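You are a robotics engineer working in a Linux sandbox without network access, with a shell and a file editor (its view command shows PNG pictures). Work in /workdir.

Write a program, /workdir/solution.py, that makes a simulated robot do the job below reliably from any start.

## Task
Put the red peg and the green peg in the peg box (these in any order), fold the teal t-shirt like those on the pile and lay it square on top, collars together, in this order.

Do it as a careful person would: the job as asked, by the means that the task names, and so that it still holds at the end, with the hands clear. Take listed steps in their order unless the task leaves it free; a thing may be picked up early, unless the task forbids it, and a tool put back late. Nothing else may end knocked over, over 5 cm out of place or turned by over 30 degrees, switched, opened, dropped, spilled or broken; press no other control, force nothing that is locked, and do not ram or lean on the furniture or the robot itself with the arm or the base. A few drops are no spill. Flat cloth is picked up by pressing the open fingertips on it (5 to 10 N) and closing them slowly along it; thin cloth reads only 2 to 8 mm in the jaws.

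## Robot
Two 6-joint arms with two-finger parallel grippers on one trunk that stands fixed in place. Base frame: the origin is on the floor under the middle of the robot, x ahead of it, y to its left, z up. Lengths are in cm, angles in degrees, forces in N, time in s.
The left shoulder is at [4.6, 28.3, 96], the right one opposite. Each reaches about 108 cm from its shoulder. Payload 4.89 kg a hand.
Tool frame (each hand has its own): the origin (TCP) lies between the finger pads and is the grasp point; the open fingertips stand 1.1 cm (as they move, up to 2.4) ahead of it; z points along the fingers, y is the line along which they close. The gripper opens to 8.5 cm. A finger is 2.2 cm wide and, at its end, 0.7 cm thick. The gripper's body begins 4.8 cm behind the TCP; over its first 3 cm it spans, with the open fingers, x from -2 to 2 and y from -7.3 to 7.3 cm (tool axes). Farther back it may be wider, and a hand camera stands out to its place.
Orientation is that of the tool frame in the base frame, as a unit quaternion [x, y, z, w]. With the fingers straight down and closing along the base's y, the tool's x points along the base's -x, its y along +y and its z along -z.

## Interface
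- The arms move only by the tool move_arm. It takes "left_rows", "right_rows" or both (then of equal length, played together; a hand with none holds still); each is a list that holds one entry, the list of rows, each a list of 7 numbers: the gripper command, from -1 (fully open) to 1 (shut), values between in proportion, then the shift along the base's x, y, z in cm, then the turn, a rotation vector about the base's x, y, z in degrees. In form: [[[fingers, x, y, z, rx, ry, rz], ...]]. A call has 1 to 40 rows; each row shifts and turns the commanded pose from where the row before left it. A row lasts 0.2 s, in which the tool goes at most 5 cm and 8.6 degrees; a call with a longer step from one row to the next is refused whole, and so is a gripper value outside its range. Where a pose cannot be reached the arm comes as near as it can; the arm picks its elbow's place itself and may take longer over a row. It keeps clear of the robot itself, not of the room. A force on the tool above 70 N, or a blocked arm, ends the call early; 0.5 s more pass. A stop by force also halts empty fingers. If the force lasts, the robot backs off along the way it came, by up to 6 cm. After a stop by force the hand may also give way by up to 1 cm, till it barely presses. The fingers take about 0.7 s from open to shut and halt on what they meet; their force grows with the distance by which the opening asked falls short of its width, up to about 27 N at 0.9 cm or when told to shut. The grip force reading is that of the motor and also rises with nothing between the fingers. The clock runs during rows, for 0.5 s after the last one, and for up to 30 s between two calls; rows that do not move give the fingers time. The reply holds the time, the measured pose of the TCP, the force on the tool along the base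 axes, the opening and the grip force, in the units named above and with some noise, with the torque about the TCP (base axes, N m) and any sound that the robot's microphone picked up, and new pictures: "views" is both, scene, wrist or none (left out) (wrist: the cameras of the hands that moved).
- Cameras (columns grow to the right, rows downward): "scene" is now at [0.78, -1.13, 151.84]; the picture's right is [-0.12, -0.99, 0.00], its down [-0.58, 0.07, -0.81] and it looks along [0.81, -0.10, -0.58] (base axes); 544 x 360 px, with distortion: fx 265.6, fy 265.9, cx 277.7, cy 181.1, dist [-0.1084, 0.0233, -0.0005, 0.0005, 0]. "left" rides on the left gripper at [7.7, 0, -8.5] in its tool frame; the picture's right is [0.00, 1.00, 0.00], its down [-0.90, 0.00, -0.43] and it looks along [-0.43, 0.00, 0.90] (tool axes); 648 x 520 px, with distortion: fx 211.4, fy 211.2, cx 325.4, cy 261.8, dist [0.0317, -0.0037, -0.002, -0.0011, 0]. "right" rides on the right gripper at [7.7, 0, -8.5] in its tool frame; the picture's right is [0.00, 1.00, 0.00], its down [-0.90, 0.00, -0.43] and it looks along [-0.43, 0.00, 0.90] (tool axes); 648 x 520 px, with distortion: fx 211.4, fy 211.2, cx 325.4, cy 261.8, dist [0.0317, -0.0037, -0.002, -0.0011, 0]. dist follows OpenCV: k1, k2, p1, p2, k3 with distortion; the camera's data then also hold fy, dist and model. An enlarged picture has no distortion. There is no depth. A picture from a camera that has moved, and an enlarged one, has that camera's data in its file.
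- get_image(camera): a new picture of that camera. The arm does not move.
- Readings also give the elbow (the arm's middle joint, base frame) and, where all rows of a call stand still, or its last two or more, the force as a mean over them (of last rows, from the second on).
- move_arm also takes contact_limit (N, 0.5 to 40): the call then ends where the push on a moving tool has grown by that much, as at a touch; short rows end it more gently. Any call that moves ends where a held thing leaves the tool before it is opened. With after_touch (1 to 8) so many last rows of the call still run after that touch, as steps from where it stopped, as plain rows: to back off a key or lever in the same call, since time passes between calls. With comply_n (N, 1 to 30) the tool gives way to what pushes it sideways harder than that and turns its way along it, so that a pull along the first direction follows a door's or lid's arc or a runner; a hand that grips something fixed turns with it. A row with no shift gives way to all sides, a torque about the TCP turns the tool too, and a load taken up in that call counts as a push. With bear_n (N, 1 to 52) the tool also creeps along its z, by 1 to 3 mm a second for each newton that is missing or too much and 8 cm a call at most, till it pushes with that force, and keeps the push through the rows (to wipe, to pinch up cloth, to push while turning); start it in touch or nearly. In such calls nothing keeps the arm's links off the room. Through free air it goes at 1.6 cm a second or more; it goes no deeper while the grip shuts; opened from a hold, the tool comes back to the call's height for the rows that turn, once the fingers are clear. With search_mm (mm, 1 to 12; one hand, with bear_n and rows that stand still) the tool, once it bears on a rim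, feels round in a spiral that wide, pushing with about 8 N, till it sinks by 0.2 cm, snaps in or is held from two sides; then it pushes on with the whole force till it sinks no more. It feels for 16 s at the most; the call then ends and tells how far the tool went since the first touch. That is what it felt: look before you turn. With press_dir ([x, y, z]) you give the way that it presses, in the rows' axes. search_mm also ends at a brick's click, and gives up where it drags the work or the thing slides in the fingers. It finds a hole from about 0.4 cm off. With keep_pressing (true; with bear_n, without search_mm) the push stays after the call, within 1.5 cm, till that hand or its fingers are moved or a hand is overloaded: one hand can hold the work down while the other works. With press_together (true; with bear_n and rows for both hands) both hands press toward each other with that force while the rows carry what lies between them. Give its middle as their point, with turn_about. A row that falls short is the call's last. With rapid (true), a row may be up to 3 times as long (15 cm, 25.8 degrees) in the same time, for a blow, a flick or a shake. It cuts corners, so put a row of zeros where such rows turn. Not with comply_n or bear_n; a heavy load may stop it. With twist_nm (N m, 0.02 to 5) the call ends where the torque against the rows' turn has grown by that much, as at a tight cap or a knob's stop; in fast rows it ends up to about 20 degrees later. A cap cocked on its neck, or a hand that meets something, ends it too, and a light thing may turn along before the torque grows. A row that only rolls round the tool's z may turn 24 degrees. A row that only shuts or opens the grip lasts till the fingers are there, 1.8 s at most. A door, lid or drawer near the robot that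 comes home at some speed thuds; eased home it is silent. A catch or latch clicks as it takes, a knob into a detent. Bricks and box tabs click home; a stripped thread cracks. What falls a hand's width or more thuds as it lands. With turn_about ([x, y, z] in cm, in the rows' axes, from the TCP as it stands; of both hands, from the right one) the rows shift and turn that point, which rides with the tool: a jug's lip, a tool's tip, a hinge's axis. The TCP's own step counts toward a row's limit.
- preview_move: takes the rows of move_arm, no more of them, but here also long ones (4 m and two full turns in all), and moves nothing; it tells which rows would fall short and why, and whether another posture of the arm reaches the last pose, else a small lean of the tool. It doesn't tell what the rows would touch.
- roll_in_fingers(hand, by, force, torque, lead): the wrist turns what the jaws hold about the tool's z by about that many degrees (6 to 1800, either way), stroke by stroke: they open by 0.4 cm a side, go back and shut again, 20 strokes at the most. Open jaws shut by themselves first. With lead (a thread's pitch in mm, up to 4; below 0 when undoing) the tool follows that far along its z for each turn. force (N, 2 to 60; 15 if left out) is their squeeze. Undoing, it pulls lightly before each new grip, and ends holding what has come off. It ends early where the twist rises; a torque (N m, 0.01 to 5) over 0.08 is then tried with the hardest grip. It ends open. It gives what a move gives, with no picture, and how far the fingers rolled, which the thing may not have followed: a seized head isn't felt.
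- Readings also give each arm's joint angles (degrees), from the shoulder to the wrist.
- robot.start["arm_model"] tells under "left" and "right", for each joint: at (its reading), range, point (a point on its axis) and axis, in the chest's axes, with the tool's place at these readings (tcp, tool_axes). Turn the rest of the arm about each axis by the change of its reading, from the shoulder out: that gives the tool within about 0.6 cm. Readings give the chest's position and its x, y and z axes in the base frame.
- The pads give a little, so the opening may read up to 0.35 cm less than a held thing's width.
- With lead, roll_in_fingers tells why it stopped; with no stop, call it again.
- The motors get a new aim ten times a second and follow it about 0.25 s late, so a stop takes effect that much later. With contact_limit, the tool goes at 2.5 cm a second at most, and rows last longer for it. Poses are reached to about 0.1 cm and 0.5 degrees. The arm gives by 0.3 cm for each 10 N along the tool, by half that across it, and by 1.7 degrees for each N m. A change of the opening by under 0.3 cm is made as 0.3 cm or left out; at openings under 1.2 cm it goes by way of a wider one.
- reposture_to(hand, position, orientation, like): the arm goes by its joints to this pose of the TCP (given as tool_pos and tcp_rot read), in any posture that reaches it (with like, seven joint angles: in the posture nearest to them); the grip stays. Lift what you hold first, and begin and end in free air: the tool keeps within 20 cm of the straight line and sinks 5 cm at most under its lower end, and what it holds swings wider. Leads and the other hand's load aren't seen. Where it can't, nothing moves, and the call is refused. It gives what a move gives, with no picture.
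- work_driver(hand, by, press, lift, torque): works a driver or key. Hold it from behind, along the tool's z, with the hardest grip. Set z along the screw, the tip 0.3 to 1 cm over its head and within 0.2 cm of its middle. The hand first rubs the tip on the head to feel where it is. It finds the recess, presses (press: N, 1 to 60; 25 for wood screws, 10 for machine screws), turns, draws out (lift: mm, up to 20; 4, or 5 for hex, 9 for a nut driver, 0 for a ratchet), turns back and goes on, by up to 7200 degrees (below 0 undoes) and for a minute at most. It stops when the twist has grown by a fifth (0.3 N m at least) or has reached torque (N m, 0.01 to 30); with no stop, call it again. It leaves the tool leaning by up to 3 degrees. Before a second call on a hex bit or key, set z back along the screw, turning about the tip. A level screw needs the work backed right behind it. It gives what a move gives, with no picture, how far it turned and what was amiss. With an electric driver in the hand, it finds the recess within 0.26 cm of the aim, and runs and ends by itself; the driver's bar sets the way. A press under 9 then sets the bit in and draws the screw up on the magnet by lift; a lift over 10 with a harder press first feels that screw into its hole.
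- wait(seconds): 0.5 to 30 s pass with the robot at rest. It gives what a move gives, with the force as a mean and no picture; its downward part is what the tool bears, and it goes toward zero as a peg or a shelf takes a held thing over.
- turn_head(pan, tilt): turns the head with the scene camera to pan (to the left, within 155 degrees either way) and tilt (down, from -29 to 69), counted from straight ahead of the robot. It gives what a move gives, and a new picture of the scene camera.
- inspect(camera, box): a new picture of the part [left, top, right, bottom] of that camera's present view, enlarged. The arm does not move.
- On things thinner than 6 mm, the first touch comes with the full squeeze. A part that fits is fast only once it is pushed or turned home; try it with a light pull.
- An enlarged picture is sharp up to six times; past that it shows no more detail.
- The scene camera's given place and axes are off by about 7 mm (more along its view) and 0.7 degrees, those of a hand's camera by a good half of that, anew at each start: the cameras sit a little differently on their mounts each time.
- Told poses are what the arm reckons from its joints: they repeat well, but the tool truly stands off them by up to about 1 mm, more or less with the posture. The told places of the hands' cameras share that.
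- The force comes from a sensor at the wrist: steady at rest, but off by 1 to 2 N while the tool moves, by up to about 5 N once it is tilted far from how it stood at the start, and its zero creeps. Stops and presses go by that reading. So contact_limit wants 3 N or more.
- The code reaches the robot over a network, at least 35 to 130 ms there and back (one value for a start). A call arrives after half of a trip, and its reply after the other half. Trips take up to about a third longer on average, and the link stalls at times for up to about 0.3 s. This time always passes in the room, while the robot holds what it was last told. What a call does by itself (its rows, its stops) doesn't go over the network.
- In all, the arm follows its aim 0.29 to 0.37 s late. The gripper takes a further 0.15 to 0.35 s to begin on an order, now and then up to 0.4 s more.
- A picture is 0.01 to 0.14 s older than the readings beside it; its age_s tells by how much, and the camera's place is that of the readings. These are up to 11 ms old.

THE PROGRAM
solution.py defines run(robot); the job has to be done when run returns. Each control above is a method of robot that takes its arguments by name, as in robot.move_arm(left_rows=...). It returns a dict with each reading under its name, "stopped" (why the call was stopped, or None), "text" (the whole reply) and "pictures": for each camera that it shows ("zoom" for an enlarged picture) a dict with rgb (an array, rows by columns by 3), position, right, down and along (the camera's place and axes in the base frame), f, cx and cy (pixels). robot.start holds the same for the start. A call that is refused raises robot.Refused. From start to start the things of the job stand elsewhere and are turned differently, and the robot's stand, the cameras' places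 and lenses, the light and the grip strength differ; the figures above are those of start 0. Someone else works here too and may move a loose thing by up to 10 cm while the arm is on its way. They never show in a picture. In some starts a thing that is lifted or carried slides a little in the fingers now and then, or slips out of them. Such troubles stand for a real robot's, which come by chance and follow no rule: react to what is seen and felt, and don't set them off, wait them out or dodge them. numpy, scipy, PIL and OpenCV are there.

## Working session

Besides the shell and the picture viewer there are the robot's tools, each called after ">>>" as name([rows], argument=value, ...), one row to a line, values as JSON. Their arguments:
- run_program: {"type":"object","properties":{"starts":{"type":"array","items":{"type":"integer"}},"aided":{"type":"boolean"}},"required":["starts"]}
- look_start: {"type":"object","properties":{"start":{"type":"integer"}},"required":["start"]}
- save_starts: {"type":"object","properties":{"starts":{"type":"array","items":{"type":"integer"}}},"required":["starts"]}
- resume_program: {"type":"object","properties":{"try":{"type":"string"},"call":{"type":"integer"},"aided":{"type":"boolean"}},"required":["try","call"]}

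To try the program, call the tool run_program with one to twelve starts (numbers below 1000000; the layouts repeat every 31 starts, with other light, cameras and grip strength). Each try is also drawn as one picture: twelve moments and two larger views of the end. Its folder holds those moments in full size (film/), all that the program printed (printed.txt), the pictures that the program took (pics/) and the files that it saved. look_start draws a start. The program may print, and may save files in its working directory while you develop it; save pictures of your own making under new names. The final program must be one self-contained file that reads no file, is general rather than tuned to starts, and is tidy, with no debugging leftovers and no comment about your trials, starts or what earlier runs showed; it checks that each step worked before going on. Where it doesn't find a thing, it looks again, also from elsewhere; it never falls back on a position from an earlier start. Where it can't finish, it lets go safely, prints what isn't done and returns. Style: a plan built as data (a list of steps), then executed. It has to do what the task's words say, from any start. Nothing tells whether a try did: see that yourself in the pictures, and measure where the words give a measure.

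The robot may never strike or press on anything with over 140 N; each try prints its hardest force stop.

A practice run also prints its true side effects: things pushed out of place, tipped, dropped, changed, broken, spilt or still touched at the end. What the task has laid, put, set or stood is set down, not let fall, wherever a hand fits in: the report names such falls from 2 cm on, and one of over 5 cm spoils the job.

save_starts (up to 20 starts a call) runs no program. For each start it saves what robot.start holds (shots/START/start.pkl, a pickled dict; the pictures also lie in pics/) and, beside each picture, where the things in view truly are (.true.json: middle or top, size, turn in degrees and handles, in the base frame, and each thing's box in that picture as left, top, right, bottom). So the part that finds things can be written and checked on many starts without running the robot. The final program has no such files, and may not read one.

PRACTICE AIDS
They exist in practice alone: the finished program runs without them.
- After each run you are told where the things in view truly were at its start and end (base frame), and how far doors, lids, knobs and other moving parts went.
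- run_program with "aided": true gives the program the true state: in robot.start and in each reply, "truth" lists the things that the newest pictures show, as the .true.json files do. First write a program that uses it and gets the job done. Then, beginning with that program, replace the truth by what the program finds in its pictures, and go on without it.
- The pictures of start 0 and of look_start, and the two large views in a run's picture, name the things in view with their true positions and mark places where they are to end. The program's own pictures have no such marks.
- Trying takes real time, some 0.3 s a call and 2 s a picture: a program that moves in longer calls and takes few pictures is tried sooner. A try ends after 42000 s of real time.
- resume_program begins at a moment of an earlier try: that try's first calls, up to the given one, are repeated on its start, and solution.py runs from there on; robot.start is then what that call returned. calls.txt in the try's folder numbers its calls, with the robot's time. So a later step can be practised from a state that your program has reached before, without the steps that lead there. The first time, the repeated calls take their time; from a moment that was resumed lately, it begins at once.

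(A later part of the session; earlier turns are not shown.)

```bash
cd /workdir/dev; cat hooks.py k.py v1.py build.sh; cat sh2.py tv2.py; ls; ls ../
```

```text
# ================= development wrapper =================
import sys, time, pickle, traceback
_LOG = open('log.txt', 'w')
def log(*a): _LOG.write(' '.join(map(str, a)) + '\n'); _LOG.flush()
def _r(x, n=1): return str(np.round(np.asarray(x, float), n).tolist()).replace(' ', '')
def _s(v):
    if isinstance(v, Rect): return 'R(%s,%.0f,%.1fx%.1f)' % (_r(v.origin[:2]), v.az, v.length, v.width)
    if isinstance(v, Frame): return 'F(%s,%.0f)' % (_r(v.origin[:2]), v.az)
    if isinstance(v, (float, np.floating)): return '%.2f' % v
    if isinstance(v, tuple): return '(' + ','.join(_s(x) for x in v) + ')'
    if isinstance(v, np.ndarray): return _r(v) if v.size < 7 else '.'
    return str(v) if v is None or isinstance(v, (str, int, bool)) else '.'
_SKIP = ('move', 'travel', 'picture', 'view', 'f', 'call', '<lambda>', 'run', '_run', '<module>', 'look_at_lane', 'look')
def _where():
    f, names = sys._getframe(2), []
    while f and f.f_code.co_name != '_main':
        if f.f_globals is globals(): names.append(f.f_code.co_name)
        f = f.f_back
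    keep = [n for n in names if n not in _SKIP]
    return '.'.join(keep[:2][::-1]) + ('~' if 'travel' in names else '')
class Proxy:
    def __init__(s, robot): s.r = robot; s.start = robot.start; s.Refused = robot.Refused; s.n = 0; s.t0 = time.time(); s.truth = {}; s.scene = robot.start['pictures'].get('scene')
    def __getattr__(s, name):
        def call(**kw):
            w = _where(); s.n += 1; r = getattr(s.r, name)(**kw); hs = [h for h in HANDS if h + '_rows' in kw]
            for t in r.get('truth') or []:
                if t['name'] != 'folded t-shirt' or t['centre'][2] > 78.5: s.truth[t['name']] = t
            if hs and (not w.endswith('~') or r['stopped']):
                log(s.n, w, 'n%d t%.1f r%d' % (len(kw[hs[0] + '_rows'][0]), r['clock'], time.time() - s.t0),
                    *['%s%s F%s o%.2f' % (h[0], _r(r[h + '_tool_pos']), _r(r[h + '_wrist_force'], 0), r[h + '_opening']) for h in hs],
                    (r['stopped'] or '')[:100], [l[:160] for l in r['text'].split('\n') if 'short' in l or 'reach' in l or 'sound' in l] or '')
            for cam, p in (r.get('pictures') or {}).items():
                if cam == 'scene': s.scene = p
                nm = '%03d_%s' % (s.n, w.split('.')[-1].replace('~', '')); p = dict(p, truth=r.get('truth')); pickle.dump(p, open(nm + '.pkl', 'wb'))
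                t = [t for t in r.get('truth') or [] if 'teal' in t['name']]
                log(s.n, 'PIC', nm, cam, 't%.1f' % r.get('clock', 0), *([_r(t[0]['own_corners']), _r(t[0]['neck']), t[0]['top_z']] if t and CLOTH[0] else []))
            if hs and ((w.split('.')[-1] in ('release', 'lay_collar', 'stack')) or w in ('stack.pinch', 'fold_half.pinch')):
                for cam in HANDS:
                    s.n += 1; pickle.dump(s.r.get_image(camera=cam)['pictures'][cam], open('%03d_h%s_%s.pkl' % (s.n, cam[0], w.split('.')[-1]), 'wb'))
            if hs and CLOTH[0] and ZOOM[0] and not w.endswith('~') and w.split('.')[-1] not in NOZOOM and r[hs[0] + '_opening'] < 5:
                zs = max(r[h + '_tool_pos'][2] for h in hs) - 74; job = JOB[0]
                look(s, job.lane.at(18, -12 if 'stack' in w else 0, 4 if zs < 25 else 18), 62 if zs < 25 else 80, w.split('.')[-1])
            return r
        return call
CLOTH = [False]; VAR = {}
def _watch(cls, name, after=None, before=None):
    g = getattr(cls, name)
    def f(self, *a, **k):
        if before: before(self, *a)
        v = g(self, *a, **k)
        if after: after(self, v, *a)
        return v
    setattr(cls, name, f)
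def _err(job, thing, v):
    t = job.robot.truth.get({'box': 'peg box', 'pile': 'folded t-shirt', 'red': 'red peg', 'green': 'green peg'}.get(thing))
    if t and v: return 'err %s %.0f tilt %s z %s' % (_r(v.origin[:2] - t['centre'][:2]), wrap(v.az - t['yaw'], 90), t['tilt'], t['centre'][2])
    return ''
def look(px, centre, size, nm):
    p = px.scene; c = project(p, np.array([centre]))[0]; d = size * p['f'] / np.linalg.norm(centre - p['position'])
    r = px.r.inspect(camera='scene', box=[int(max(c[0] - d * .6, 0)), int(max(c[1] - d * .5, 0)), int(min(c[0] + d * .6, 543)), int(min(c[1] + d * .5, 359))])
    px.n += 1; nm = '%03d_z_%s' % (px.n, nm); pickle.dump(dict(list(r['pictures'].values())[0], truth=r.get('truth')), open(nm + '.pkl', 'wb'))
    t = [t for t in r.get('truth') or [] if 'teal' in t['name']]
    log(px.n, 'ZOOM', *([_r(t[0]['own_corners']), _r(t[0]['neck']), t[0]['top_z']] if t else []))
JOB = []; ZOOM = [True]; NOZOOM = ('pinch', 'press', 'touch', 'slide_pile', 'restore_pile', 'move_box')
_watch(Job, 'detect', lambda j, v, thing, p, *a: log('   see', thing, _s(v), _err(j, thing, v)) if len(a) < 3 or a[1] < 60 or not v else None)
_watch(Job, 'track_pile', lambda j, v, *a: log('   track', _s(v), _err(j, 'pile', v)))
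_watch(Top, 'fit', lambda j, v, *a: log('   fit', _s(v)))
_watch(Job, 'touch', lambda j, v, *a: log('   touch', _s(v)))
_watch(Job, 'survey', lambda j, v: log('   table', _s(j.table), _s(j.table_span), _s(j.z)))
_watch(Job, 'make_room', lambda j, v: log('   lane', _s(j.lane), _s(reach(j.lane, 4)), _s((j.fold_length, j.fold_width))))
_see_packet = see_packet
def see_packet(*a):
    v = _see_packet(*a); log('   packet', _s(v)); return v
_watch(Job, 'fold_in', None, lambda j, *a: log('   fold_in', _s(a)))
_watch(Job, 'spread', None, lambda j: CLOTH.__setitem__(0, True))
_print = print
def print(*a): log('PRINT', *a); _print(*a)
_run = run
def _main(robot):
    robot = Proxy(robot); setup(robot)
    for i, st in enumerate(PLAN):
        def f(job, *a, st=st):
            JOB[:] = [job]; log('STEP', st.name, 'call', robot.n); pickle.dump({k: (('F', v.__dict__) if isinstance(v, Frame) else v) for k, v in job.__dict__.items() if k not in ('robot', 'arms')} | {'_opening': job.arms.opening}, open('state%03d.st' % robot.n, 'wb'))
            return getattr(Job, st.action.__name__ if st.action.__name__ != 'f' else '', st.action)(job, *a)
        f.orig = st.action; PLAN[i] = st._replace(action=f)
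    for i, st in enumerate(PLAN):
        if st.again_from: PLAN[i] = st._replace(again_from=[s.action for s in PLAN if s.action.orig is st.again_from][0])
    try: _run(robot)
    except Exception as e: log(traceback.format_exc()); _print('CRASH', repr(e))
def run(robot): _main(robot)
def setup(robot): pass
def which(robot, keys):
    p = np.array(robot.start['left_tool_pos'] + robot.start['right_tool_pos'] + list(robot.start['pictures']['scene']['position']))
    return min(keys, key=lambda n: np.abs(p - keys[n]).sum())
def few_tries(n=1):
    for i, st in enumerate(PLAN):
        if st.action.__name__ in ('turn_over', 'fold_hem_corners', 'slide_on', 'fold_sleeves', 'fold_half'): PLAN[i] = st._replace(tries=n)
def lenient(*names):
    for name in names:
        def f(self, *a, g=getattr(Job, name), name=name):
            try: return g(self, *a)
            except Trouble as e:
                if 'hand has no' in str(e) or isinstance(e, Miss): raise
                print('(ignored)', name, e)
        setattr(Job, name, f)
KEYS = {0: [56.3, 23.4, 105.8, 63.7, -29.8, 106.7, 0.8, -1.1, 151.8], 1: [67.7, 19.9, 99.8, 51.8, -21.4, 105.8, 0.2, -1.2, 150.7], 2: [40.7, 44.6, 100.7, 47.4, 0.3, 110.5, -0.0, 3.0, 151.0], 3: [49.1, 53.9, 104.8, 55.7, -6.3, 109.3, 0.2, 2.3, 151.0], 4: [63.2, 22.7, 104.2, 65.7, -25.2, 102.5, 0.3, -0.3, 150.7], 5: [62.2, 18.6, 102.3, 64.6, -25.2, 100.9, 0.4, 0.3, 150.8], 6: [65.3, 31.5, 107.0, 51.0, -23.2, 106.2, 0.6, -0.0, 151.1], 7: [60.2, 23.1, 101.9, 67.3, -32.5, 99.8, 0.4, 0.4, 150.8], 8: [62.7, 50.5, 100.7, 60.6, -12.3, 100.7, 0.0, 2.2, 150.7], 9: [48.1, 39.6, 108.8, 55.8, -5.8, 101.0, -0.1, 2.6, 150.6], 10: [53.3, 42.5, 102.8, 55.8, -5.1, 103.8, 0.2, 1.3, 150.7], 11: [54.6, 12.6, 104.8, 52.7, -43.1, 105.9, 0.2, -1.6, 150.8], 12: [48.3, 36.7, 108.8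, 55.9, -2.1, 103.2, -0.2, 3.0, 150.7], 13: [63.5, 7.9, 100.8, 50.7, -44.2, 109.2, 0.2, -2.1, 150.9], 14: [60.8, 24.6, 105.1, 64.6, -38.6, 102.9, 0.5, -1.3, 151.3], 15: [53.2, 17.8, 108.0, 63.4, -36.8, 104.1, 0.4, -0.4, 150.9], 16: [62.5, 46.7, 101.1, 55.9, -4.8, 101.5, 0.0, 2.3, 150.7], 17: [44.4, 40.7, 104.3, 54.9, -11.3, 108.0, -0.5, 3.2, 150.2], 18: [60.0, 36.5, 108.6, 63.6, -23.7, 107.3, 0.9, -1.7, 152.4], 19: [54.4, 13.5, 104.7, 50.2, -39.1, 101.6, 0.4, -1.8, 151.2], 20: [64.7, 42.0, 102.8, 54.4, -13.3, 110.2, 0.0, 2.0, 150.5], 21: [60.2, 50.2, 103.4, 55.1, -10.2, 99.9, -0.4, 2.6, 150.2], 22: [55.1, 10.2, 101.7, 47.7, -49.6, 105.6, 0.1, -2.2, 150.8], 23: [58.7, 26.2, 107.7, 52.9, -18.4, 104.0, 0.4, 0.5, 150.8], 24: [42.6, 41.8, 105.0, 56.0, -2.9, 102.2, -0.1, 2.7, 150.8], 25: [51.0, 48.4, 104.8, 47.2, 4.6, 108.7, -0.5, 3.5, 150.6], 26: [51.9, 32.8, 106.0, 63.2, -19.1, 109.8, 0.1, 1.9, 150.6], 27: [57.1, 44.5, 102.4, 55.7, -6.1, 103.9, -0.0, 2.3, 150.6], 28: [63.6, 13.9, 105.7, 64.9, -45.4, 108.8, 0.5, -2.3, 151.8], 29: [44.1, 42.2, 106.2, 56.0, -0.7, 109.6, -0.8, 4.2, 150.6], 30: [55.9, 49.4, 107.3, 55.9, -3.8, 109.0, -0.3, 2.8, 150.5]}
def setup(robot):
    global PACKET_PINCH, COLLAR_PINCH
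    n = which(robot, KEYS); lenient('fold_sleeves', 'fold_hem_corners', 'measure_packet', 'check_stack')
    for i, st in enumerate(PLAN):
        if st.again_from: PLAN[i] = st._replace(tries=2, again_from=None)
        if st.action.__name__ in ('spread', 'stack'): PLAN[i] = st._replace(tries=3)
    PACKET_PINCH = Pinch(*{0: (3.0, 4.2, 2.4), 3: (3.0, 4.2, 2.4), 2: (4.3, 5.6, 2.4), 5: (4.3, 5.6, 2.4)}.get(n, (3.6, 5.0, 2.4)))
    COLLAR_PINCH = Pinch(*((2.6, 3.4, 1.6) if n in (0, 2, 4) else (3.2, 4.0, 1.6))); log('start', n, COLLAR_PINCH, PACKET_PINCH)
#!/bin/bash
# build.sh [extra.py]: development build;  build.sh final: clean build
cd /workdir/dev; cat p1_base.py p2_vision.py p3_job.py > core.py
if [ "$1" = final ]; then cp core.py ../solution.py; else cat core.py hooks.py $1 > ../solution.py; fi
import sys,glob,re,os
from cam import *
# usage: sh2.py run starts regex first last [w]   (k-th pictures whose names match)
run=sys.argv[1]; starts=sys.argv[2].split(','); rx=sys.argv[3]; ks=eval('['+sys.argv[4].replace(':','*range(',1).replace(':',',')+(')' if ':' in sys.argv[4] else '')+']') if sys.argv[4][0]==':' else eval('['+sys.argv[4]+']'); W=int(sys.argv[5]) if len(sys.argv)>5 else 300; H=int(W*.8); tiles=[]
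for s in starts:
    fs=[f for f in sorted(glob.glob(f'../runs/{run}_start{s}/*.pkl')) if re.search(rx,os.path.basename(f))]
    for k in ks:
        try: im=cv2.resize(pickle.load(open(fs[k],'rb'))['rgb'],(W,H),interpolation=cv2.INTER_AREA); n=os.path.basename(fs[k])[:-4]
        except Exception: im=np.zeros((H,W,3),np.uint8); n=''
        im=im.copy(); cv2.putText(im,s+' '+n,(2,12),0,.42,(255,255,0),1); tiles.append(im)
C=int(sys.argv[6]) if len(sys.argv)>6 else len(ks); tiles+=[tiles[0]*0]*(-len(tiles)%C)
save('a',np.vstack([np.hstack(tiles[i:i+C]) for i in range(0,len(tiles),C)]))
import sys,glob,re,os
from cam import *
# usage: tv2.py run starts regex idx u0 u1 v0 v1 scale [cols] [z]  (top views in the lane's frame)
run=sys.argv[1]; starts=sys.argv[2].split(','); rx=sys.argv[3]; ks=eval('['+sys.argv[4]+']'); u0,u1,v0,v1,S=map(float,sys.argv[5:10]); S=int(S); tiles=[]
Z=float(sys.argv[11]) if len(sys.argv)>11 else 74.6
for s in starts:
    d=f'../runs/{run}_start{s}'; m=re.search(r'lane F\(\[([-\d.]+),([-\d.]+)\]',open(d+'/log.txt').read()); x,y=round(float(m[1])),round(float(m[2])); b=(x+u0,x+u1,y+v0,y+v1)
    fs=[f for f in sorted(glob.glob(d+'/*.pkl')) if re.search(rx,os.path.basename(f))]
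    for k in ks:
        try:
            im=top(pickle.load(open(fs[k],'rb')),*b,s=S,z=Z).copy(); n=os.path.basename(fs[k])[:-4]; im=np.clip(im*(150/np.percentile(im,60)*.8),0,255).astype(np.uint8)
            for u in range(int(np.ceil(u0/5)*5),int(u1),5):
                for v in range(int(np.ceil(v0/5)*5),int(v1),5): cv2.circle(im,(int((v1-v)*S),int((u1-u)*S)),1+(u==0 or v==0),(255,255,255),-1)
        except Exception as e: im=np.zeros((int((u1-u0)*S),int((v1-v0)*S),3),np.uint8); n=''
        cv2.putText(im,s+' '+n,(2,12),0,.42,(0,0,0),1); tiles.append(im)
C=int(sys.argv[10]) if len(sys.argv)>10 else len(ks); tiles+=[tiles[0]*0]*(-len(tiles)%C)
save('a',np.vstack([np.hstack(tiles[i:i+C]) for i in range(0,len(tiles),C)]))
base0.py
build.sh
cam.py
chain.py
col.py
core.py
e1.py
e2.py
e3.py
e4.py
e5.py
e6.py
fs.txt
hooks.py
k.py
keys.py
lay.py
lg.py
lib.py
mock.py
mock0.py
mockall.sh
o1.txt
o2.txt
old
opt.py
p1_base.py
p2_vision.py
p3_job.py
sh2.py
sheet.py
t_reach.py
t_vis.py
tab.py
tv.py
tv2.py
v1.py
x.py
dev
pics
runs
shots
solution.py
start0
tmp
```

```bash
cd /workdir/dev; cat cam.py; ls ../runs | tail -20; ls ../runs/015_start11 | tr '\n' ' '
```

```text
import numpy as np, cv2, json, pickle
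def load(path):
    p=json.load(open(path.replace('.png','.json'))); p={k:(np.array(v) if isinstance(v,list) else v) for k,v in p.items()}
    p['rgb']=cv2.imread(path)[:,:,::-1].copy(); return p
def project(p,P):
    d=np.asarray(P,float)-p['position']; z=d@p['along']; zz=np.maximum(z,1e-3); x=d@p['right']/zz; y=d@p['down']/zz
    r2=x*x+y*y
    if p.get('dist') is not None:
        k1,k2,p1,p2,k3=p['dist']; g=1+k1*r2+k2*r2**2+k3*r2**3
        x,y=x*g+2*p1*x*y+p2*(r2+2*x*x), y*g+p1*(r2+2*y*y)+2*p2*x*y
    u=p['f']*x+p['cx']; v=p.get('fy',p['f'])*y+p['cy']
    bad=(z<=0)|(r2>4.5)
    return np.stack([np.where(bad,-1e4,u),np.where(bad,-1e4,v)],-1)
def top(p,x0,x1,y0,y1,s=6,z=74.):
    xs=x1-(np.arange(round((x1-x0)*s))+.5)/s; ys=y1-(np.arange(round((y1-y0)*s))+.5)/s
    X,Y=np.meshgrid(xs,ys,indexing='ij')
    uv=project(p,np.stack([X,Y,X*0+z],-1)).astype(np.float32)
    return cv2.remap(p['rgb'],uv[...,0],uv[...,1],cv2.INTER_CUBIC)
def grid(im,x0,x1,y0,y1,s=6,d=10):
    im=im.copy()
    for x in range(int(np.ceil(x0/d))*d,int(x1)+1,d):
        r=int((x1-x)*s); cv2.putText(im,str(x),(0,r),0,.4,(255,255,0),1)
        for y in range(int(np.ceil(y0/d))*d,int(y1)+1,d): cv2.drawMarker(im,(int((y1-y)*s),r),(255,255,255),0,5)
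    for y in range(int(np.ceil(y0/d))*d,int(y1)+1,d): cv2.putText(im,str(y),(int((y1-y)*s)-8,10),0,.4,(255,255,0),1)
    return im
def save(n,im): cv2.imwrite('/workdir/tmp/'+n+'.png',im[:,:,::-1])
012_start5
012_start9
013_start0
013_start11
013_start2
013_start4
013_start5
013_start9
014_start0
014_start11
014_start2
014_start3
014_start4
014_start5
015_start0
015_start11
015_start2
015_start3
015_start4
015_start5
002_glance.pkl 003_glance.pkl 004_glance.pkl 005_glance.pkl 007_survey.pkl 011_find.pkl 013_find.pkl 015_take_peg.pkl 020_carry_peg.pkl 025_find.pkl 027_find.pkl 029_find.pkl 031_find.pkl 033_take_peg.pkl 038_carry_peg.pkl 043_find.pkl 045_find.pkl 047_find.pkl 049_find.pkl 051_find.pkl 058_find.pkl 060_trail.pkl 067_z_trail.pkl 069_trail.pkl 074_z_lay_stretched.pkl 076_z_lay_stretched.pkl 078_z_lay_stretched.pkl 080_see_hem.pkl 082_z_spread.pkl 084_see_hem.pkl 090_z_turn_over.pkl 092_z_turn_over.pkl 094_z_turn_over.pkl 096_fit_shirt.pkl 103_z_fold_in.pkl 110_z_fold_in.pkl 112_fit_shirt.pkl 117_z_slide_on.pkl 119_fit_shirt.pkl 124_z_fold_in.pkl 129_z_fold_in.pkl 131_fit_shirt.pkl 136_z_fold_in.pkl 138_fit_shirt.pkl 140_fit_shirt.pkl 145_hl_pinch.pkl 146_hr_pinch.pkl 148_z_fold_half.pkl 149_lying_cloth.pkl 151_hl_lay_collar.pkl 152_hr_lay_collar.pkl 153_z_lay_collar.pkl 155_hl_release.pkl 156_hr_release.pkl 158_hl_release.pkl 159_hr_release.pkl 161_measure_packet.pkl 163_find.pkl 165_track_pile.pkl 170_track_pile.pkl 172_measure_packet.pkl 176_hl_pinch.pkl 177_hr_pinch.pkl 179_hl_stack.pkl 180_hr_stack.pkl 181_z_stack.pkl 182_lying_cloth.pkl 184_hl_stack.pkl 185_hr_stack.pkl 186_z_stack.pkl 188_hl_release.pkl 189_hr_release.pkl 191_hl_release.pkl 192_hr_release.pkl 194_measure_packet.pkl 196_track_pile.pkl 200_track_pile.pkl 204_track_pile.pkl 206_find.pkl 213_find.pkl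 calls.txt film film.png log.txt pics printed.txt solution.py state000.st state009.st state027.st state045.st state058.st state082.st state096.st state112.st state119.st state138.st state161.st state170.st state194.st state204.st state213.st 
```

```bash
cd /workdir/dev; grep -v ZOOM ../runs/015_start11/log.txt | sed -n '/STEP spread/,$p' | cut -c1-170 | grep -v 'PIC.*_h' | head -150
```

```text
STEP spread the shirt call 58
60 PIC 060_trail right t0.0 [[81.0,-31.1,74.6],[83.5,-26.4,74.2],[87.4,-32.2,74.1],[86.3,-14.2,74.7]] [90.4,-25.0,74.2] 82.1
62 pinch.press n4 t93.3 r340 l[84.8,-16.3,76.8] F[-0.0,1.0,5.0] o3.25  
63 pinch.press n2 t94.3 r369 l[84.8,-16.3,76.8] F[-0.0,1.0,6.0] o3.25  
64 pinch.press n2 t95.4 r397 l[84.8,-16.3,76.8] F[-2.0,2.0,8.0] o3.25  
65 take_corner.pinch n5 t98.9 r480 l[84.8,-16.4,76.8] F[-1.0,1.0,5.0] o0.20  
66 spread.trail n29 t105.3 r610 l[78.4,17.9,111.3] F[0.0,-0.0,-0.0] o0.20  
69 PIC 069_trail right t0.0 [[78.4,3.8,75.8],[80.0,-6.3,74.2],[81.8,-10.7,74.1],[78.4,19.6,107.7]] [82.5,13.4,81.4] 110.2
71 pinch.press n4 t110.6 r711 r[80.2,-12.0,76.7] F[-1.0,-0.0,6.0] o3.19  
72 take_corner.pinch n5 t113.3 r778 r[80.1,-11.9,76.8] F[1.0,1.0,4.0] o0.25  
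73 spread.lay_stretched n21 t118.3 r894 l[65.6,20.7,113.5] F[1.0,-1.0,0.0] o0.20 r[65.4,-29.4,113.2] F[-0.0,1.0,-0.0] o0.25  
75 spread.lay_stretched n20 t123.0 r1009 l[101.7,18.9,78.0] F[-0.0,-0.0,2.0] o0.20 r[101.7,-24.5,78.5] F[0.0,-0.0,1.0] o0.20  
77 spread.lay_stretched n3 t124.3 r1052 r[101.8,-24.5,78.2] F[0.0,0.0,1.0] o4.45  
   fit (F([69.6,-9.5],-175),0.18)
81 spread n3 t129.3 r1156 l[101.9,18.8,77.6] F[0.0,-1.0,1.0] o4.48  
STEP turn it face down call 82
   fit (F([69.6,-9.5],-175),0.19)
86 pinch.press n4 t136.8 r1211 l[69.0,5.9,76.5] F[0.0,-0.0,4.0] o3.25 r[71.7,-24.8,76.6] F[-1.0,1.0,4.0] o3.16  
87 pinch.press n2 t137.8 r1230 l[69.0,5.9,76.5] F[0.0,0.0,6.0] o3.25 r[71.8,-24.7,76.6] F[-1.0,-0.0,5.0] o3.19  
88 turn_over.pinch n5 t140.6 r1294 l[69.1,5.9,76.6] F[2.0,-0.0,5.0] o0.25 r[71.8,-24.7,76.6] F[0.0,2.0,4.0] o0.25  
89 turn_over n20 t145.2 r1479 l[57.4,11.4,126.2] F[0.0,-0.0,0.0] o0.25 r[57.4,-20.0,126.3] F[0.0,1.0,-0.0] o0.20  
91 turn_over n24 t150.9 r1650 l[104.6,11.3,78.3] F[-1.0,2.0,2.0] o0.25 r[104.5,-19.9,78.2] F[1.0,1.0,0.0] o0.25  
93 turn_over n4 t153.2 r1686 l[104.8,11.3,82.9] F[-1.0,2.0,2.0] o3.05 r[104.8,-20.1,82.9] F[1.0,0.0,0.0] o3.05  
96 PIC 096_fit_shirt right t0.0 [[109.7,13.2,75.1],[109.0,-21.8,74.4],[70.9,-23.6,76.5],[70.8,14.3,76.8]] [61.7,-2.8,73.7] 76.8
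   fit (F([60.0,-3.6],-2),0.15)
STEP turn the corners of its hem in call 96
   fold_in (1,44.20,16.70)
98 pinch.press n4 t161.1 r1717 l[103.5,11.0,76.7] F[-1.0,1.0,4.0] o3.19  
99 pinch.press n2 t162.2 r1736 l[103.5,11.0,76.7] F[-2.0,1.0,6.0] o3.25  
100 pinch.press n2 t163.2 r1756 l[103.5,11.0,76.7] F[-2.0,2.0,8.0] o3.25  
101 fold_in.pinch n5 t170.8 r1918 l[103.4,10.9,76.8] F[0.0,-0.0,8.0] o0.45  
102 fold_hem_corners.fold_in n14 t174.0 r1990 l[102.5,-0.9,77.1] F[-0.0,3.0,4.0] o3.53  ['left hand out of reach, approached as far as the arm can: row 13 (row 13: joint 
   fold_in (-1,44.20,16.79)
105 pinch.press n4 t179.3 r2030 r[102.9,-20.9,76.8] F[0.0,0.0,2.0] o3.19  
106 pinch.press n2 t180.3 r2047 r[102.9,-20.9,76.8] F[0.0,0.0,4.0] o3.19  
107 pinch.press n2 t181.4 r2067 r[103.0,-20.9,76.7] F[-0.0,0.0,5.0] o3.19  
108 fold_in.pinch n5 t184.1 r2136 r[102.9,-20.8,76.8] F[1.0,1.0,5.0] o0.25  
109 fold_hem_corners.fold_in n12 t187.2 r2214 r[102.8,-7.6,77.5] F[1.0,0.0,-0.0] o3.53  
112 PIC 112_fit_shirt right t0.0 [[109.8,0.4,75.9],[108.2,-8.8,76.5],[73.8,-21.6,76.5],[73.9,13.3,76.8]] [62.7,-2.4,74.3] 76.8
STEP slide it fully onto the table call 112
114 slide_on.press n4 t194.3 r2285 l[95.2,2.4,77.0] F[-1.0,1.0,7.0] o3.19 r[95.2,-11.6,76.9] F[0.0,0.0,4.0] o3.28  
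115 slide_on.press n2 t195.3 r2309 l[95.2,2.3,77.0] F[-2.0,2.0,8.0] o3.19 r[95.2,-11.6,76.9] F[-0.0,0.0,6.0] o3.28  
116 slide_on n4 t196.7 r2342 l[99.6,2.3,77.0] F[-2.0,2.0,8.0] o3.25 r[99.5,-11.6,76.9] F[-1.0,-0.0,6.0] o3.28  
119 PIC 119_fit_shirt right t0.0 [[113.6,0.5,75.9],[112.2,-8.2,76.3],[78.2,-21.6,76.5],[78.3,12.8,76.8]] [66.9,-2.8,74.2] 76.8
   fit (F([65.0,-2.4],-5),0.44)
STEP turn its sleeves in call 119
   fold_in (1,15.00,18.47)
121 pinch.press n4 t204.1 r2438 l[81.4,14.0,76.6] F[0.0,1.0,6.0] o3.25  
122 fold_in.pinch n5 t211.5 r2669 l[81.5,13.9,76.8] F[1.0,0.0,5.0] o0.45  
123 fold_sleeves.fold_in n13 t214.8 r2752 l[79.9,-2.8,77.3] F[1.0,-0.0,-0.0] o3.53  
   fold_in (-1,15.00,20.78)
126 pinch.press n4 t219.5 r2820 r[78.2,-23.6,76.7] F[-1.0,0.0,7.0] o3.28  
127 fold_in.pinch n5 t226.7 r2969 r[78.3,-23.5,76.8] F[-0.0,2.0,7.0] o0.67  
128 fold_sleeves.fold_in n15 t230.4 r3046 r[80.0,-2.3,77.3] F[0.0,-0.0,0.0] o3.47  
131 PIC 131_fit_shirt right t0.0 [[112.6,-4.0,76.4],[112.1,-7.9,76.2],[80.0,-4.0,75.0],[78.7,-1.1,76.1]] [67.2,-2.6,74.2] 77.8
   fit (F([65.8,-1.2],-7),0.73)
   fold_in (-1,21.00,13.12)
133 pinch.press n4 t236.5 r3113 r[85.2,-16.0,76.7] F[-1.0,-0.0,6.0] o3.19  
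134 fold_in.pinch n5 t243.9 r3313 r[85.2,-16.0,76.8] F[1.0,1.0,4.0] o0.20  
135 fold_sleeves.fold_in n9 t246.3 r3361 r[86.0,-8.8,77.4] F[-0.0,-1.0,1.0] o3.47  
138 PIC 138_fit_shirt right t0.0 [[112.4,-4.5,75.7],[111.9,-8.3,76.3],[79.9,-4.6,75.1],[78.8,-2.1,76.1]] [67.3,-3.6,74.2] 77.8
   fit (F([66.2,-3.8],-4),0.72)
STEP fold it in half call 138
140 PIC 140_fit_shirt right t0.0 [[112.4,-4.5,75.7],[111.9,-8.3,76.3],[79.9,-4.6,75.1],[78.8,-2.1,76.1]] [67.3,-3.6,74.2] 77.8
   fit (F([66.2,-3.6],-4),0.72)
142 pinch.press n4 t254.1 r3441 l[69.9,5.6,76.7] F[0.0,1.0,6.0] o4.00 r[68.4,-13.2,76.7] F[-0.0,0.0,4.0] o4.03  
143 pinch.press n2 t255.2 r3475 l[69.9,5.6,76.6] F[1.0,2.0,8.0] o4.00 r[68.5,-13.2,76.7] F[0.0,-0.0,6.0] o4.09  
144 fold_half.pinch n5 t262.7 r3710 l[69.9,5.7,76.9] F[1.0,-0.0,6.0] o0.31 r[68.5,-13.2,76.9] F[0.0,-0.0,4.0] o0.31  
147 fold_half n11 t265.6 r3772 l[59.0,6.7,94.2] F[1.0,-0.0,1.0] o0.31 r[57.6,-12.8,94.3] F[1.0,0.0,0.0] o0.31  
149 PIC 149_lying_cloth left t0.0 [[92.6,-4.2,75.7],[91.9,-8.0,76.3],[62.1,-3.1,82.8],[61.7,-2.0,83.7]] [56.6,-2.7,92.4] 93.2
150 fold_half.lay_collar n11 t268.6 r3843 l[88.9,4.5,78.9] F[0.0,-1.0,2.0] o0.31 r[87.5,-15.0,78.8] F[1.0,0.0,1.0] o0.31  
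154 lay_collar.release n5 t270.4 r3905 l[91.4,4.2,78.0] F[1.0,-0.0,1.0] o7.03 r[90.0,-15.0,78.1] F[1.0,0.0,0.0] o7.00  
157 lay_collar.release n3 t271.8 r3953 l[95.1,4.0,77.6] F[-0.0,1.0,3.0] o7.03 r[93.9,-15.2,77.6] F[1.0,0.0,0.0] o7.00  
161 PIC 161_measure_packet right t0.0 [[93.0,-4.3,75.6],[92.4,-7.9,75.7],[81.3,-5.6,75.4],[82.1,-3.6,74.9]] [92.2,-4.6,75.5] 77.6
   fit (F([81.5,-5.0],-0),0.67)
   packet (R([83.6,-4.7],-0,19.6x22.0),3.83)
PRINT (ignored) measure_packet the fold is not square
STEP bring the pile within reach call 161
163 PIC 163_find right t0.0 [[93.0,-4.3,75.6],[92.4,-7.9,75.7],[81.3,-5.6,75.4],[82.1,-3.6,74.9]] [92.2,-4.6,75.5] 77.6
   see pile R([94.4,-56.6],3,23.1x21.3) err [-0.2,-0.7] -1 tilt 0 z 79.2
165 PIC 165_track_pile right t0.0 [[93.0,-4.3,75.6],[92.4,-7.9,75.7],[81.3,-5.6,75.4],[82.1,-3.6,74.9]] [92.2,-4.6,75.5] 77.6
   fit (F([94.1,-56.5],1),0.68)
   track R([94.1,-56.5],1,23.1x21.3) err [-0.5,-0.6] -3 tilt 0 z 79.2
167 slide_pile.touch n12 t282.4 r4016 r[94.2,-56.4,81.5] F[0.0,0.0,-0.0] o8.01 stopped in row 7 (right hand): the force on the tool changed by as much as was asked; the c
   touch 80.21
168 fetch_pile.slide_pile n26 t288.3 r4067 r[69.4,-30.1,81.0] F[2.0,-2.0,5.0] o8.09  
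170 PIC 170_track_pile right t0.0 [[93.0,-4.3,75.6],[92.4,-7.9,75.7],[81.3,-5.6,75.4],[82.1,-3.6,74.9]] [92.2,-4.6,75.5] 77.6
   fit (F([70.2,-31.0],-0),0.42)
   track R([70.2,-31.0],-0,23.1x21.3) err [-0.3,-0.7] -2 tilt 0 z 79.2
STEP lay the shirt on the pile call 170
172 PIC 172_measure_packet right t0.0 [[93.0,-4.3,75.6],[92.4,-7.9,75.7],[81.3,-5.6,75.4],[82.1,-3.6,74.9]] [92.2,-4.6,75.5] 77.6
   fit (F([81.6,-4.9],-0),0.68)
   packet (R([83.3,-4.7],-0,20.5x22.1),2.98)
PRINT (ignored) measure_packet the fold is not square
174 pinch.press n4 t296.3 r4137 l[92.8,3.9,76.8] F[1.0,1.0,9.0] o5.01 r[92.7,-14.1,76.7] F[1.0,-0.0,7.0] o5.04  
175 stack.pinch n5 t298.5 r4201 l[92.9,4.1,77.0] F[1.0,1.0,8.0] o0.39 r[92.7,-14.2,77.0] F[-0.0,-0.0,7.0] o0.64  
178 stack n7 t300.7 r4262 l[81.3,4.4,91.2] F[1.0,0.0,3.0] o0.39 r[81.2,-14.6,91.3] F[1.0,0.0,-0.0] o0.59  
182 PIC 182_lying_cloth left t0.0 [[81.4,-3.5,90.2],[82.2,-8.0,89.8],[80.2,-5.9,78.5],[81.1,-4.1,78.9]] [80.9,-4.8,90.3] 92.0
183 stack n30 t307.6 r4432 l[77.7,-21.7,84.4] F[1.0,0.0,3.0] o0.39 r[77.6,-40.8,84.7] F[0.0,0.0,0.0] o0.59  
187 stack.release n5 t309.4 r4472 l[80.3,-22.2,83.9] F[1.0,1.0,4.0] o7.00 r[80.1,-40.6,84.1] F[0.0,0.0,0.0] o7.00  
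190 stack.release n3 t310.8 r4497 l[84.1,-22.0,83.5] F[0.0,1.0,4.0] o7.03 r[84.1,-40.7,83.7] F[0.0,0.0,0.0] o7.00  
194 PIC 194_measure_packet right t0.0 [[80.1,-29.7,81.3],[79.9,-34.2,81.3],[66.6,-31.8,82.4],[65.7,-29.3,80.8]] [79.4,-31.4,81.1] 83.7
   fit (F([68.5,-32.0],2),0.73)
   packet (R([70.3,-31.5],2,19.7x22.7),4.02)
PRINT (ignored) measure_packet the fold is not square
PRINT (ignored) check_stack the shirt is not square on the pile
STEP push the pile back call 194
196 PIC 196_track_pile right t0.0 [[80.1,-29.7,81.3],[79.9,-34.2,81.3],[66.6,-31.8,82.4],[65.7,-29.3,80.8]] [79.4,-31.4,81.1] 83.7
   fit (F([70.3,-31.0],-0),0.17)
   track R([70.3,-31.0],-0,23.1x21.3) err [-0.2,-0.7] -2 tilt 0 z 79.2
198 restore_pile n26 t324.7 r4657 r[77.7,-40.9,76.5] F[-0.0,0.0,-1.0] o7.45  
200 PIC 200_track_pile right t0.0 [[90.3,-56.1,81.3],[89.8,-60.5,81.3],[76.8,-57.2,82.4],[76.0,-54.6,80.8]] [89.5,-57.7,81.0] 83.6
   fit (F([80.5,-56.7],-4),0.15)
   track R([80.5,-56.7],-4,23.1x21.3) err [-0.2,-0.7] -2 tilt 0 z 79.2
202 restore_pile n16 t335.9 r4765 r[77.1,-57.7,76.5] F[1.0,0.0,0.0] o7.64  
204 PIC 204_track_pile right t0.0 [[103.0,-53.9,81.3],[103.2,-58.4,81.3],[89.8,-57.2,82.3],[88.6,-54.8,80.8]] [102.5,-55.6,81.0] 83.6
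   fit (F([93.1,-56.2],5),0.21)
   track R([93.1,-56.2],5,23.1x21.3) err [-0.4,-0.8] -2 tilt 0 z 79.2
STEP put the box back call 204
206 PIC 206_find left t0.0 [[103.0,-53.9,81.3],[103.2,-58.4,81.3],[89.8,-57.2,82.3],[88.6,-54.8,80.8]] [102.5,-55.6,81.0] 83.6
   see box R([89.5,26.8],7,12.7x10.6) err [0.1,-0.3] 1 tilt 0 z 75.7
208 restore_box.move_box n8 t345.9 r4793 l[83.5,26.2,78.5] F[0.0,0.0,0.0] o3.39  
209 restore_box.move_box n3 t347.9 r4798 l[83.6,26.2,78.7] F[0.0,-0.0,1.0] o0.28  
210 restore_box.move_box n16 t351.8 r4815 l[83.3,-2.5,78.9] F[0.0,1.0,-0.0] o0.28  
211 restore_box.move_box n2 t352.8 r4817 l[83.4,-2.5,78.7] F[0.0,0.0,0.0] o3.00  
213 PIC 213_find right t0.0 [[103.0,-53.9,81.3],[103.2,-58.4,81.3],[89.8,-57.2,82.3],[88.6,-54.8,80.8]] [102.5,-55.6,81.0] 83.6
   see box R([89.5,-2.2],6,13.3x10.8) err [-0.2,-0.7] 0 tilt 0 z 75.7
STEP take the hands clear call 213
PRINT Done.
```

```bash
cd /workdir/dev; rm -f ../tmp/a.png; python3 sh2.py 015 11 'hl_|hr_|measure_packet' '0,1,2,3,4,5,6,7,8,9,10,11,12,13,14,15,16,17,18,19,20' 320 6; ls ../runs/015_start11/film
```

```text
00_0s.png
01_7s.png
02_31s.png
03_50s.png
04_74s.png
05_94s.png
06_133s.png
07_160s.png
08_200s.png
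09_244s.png
10_311s.png
11_358s.png
```

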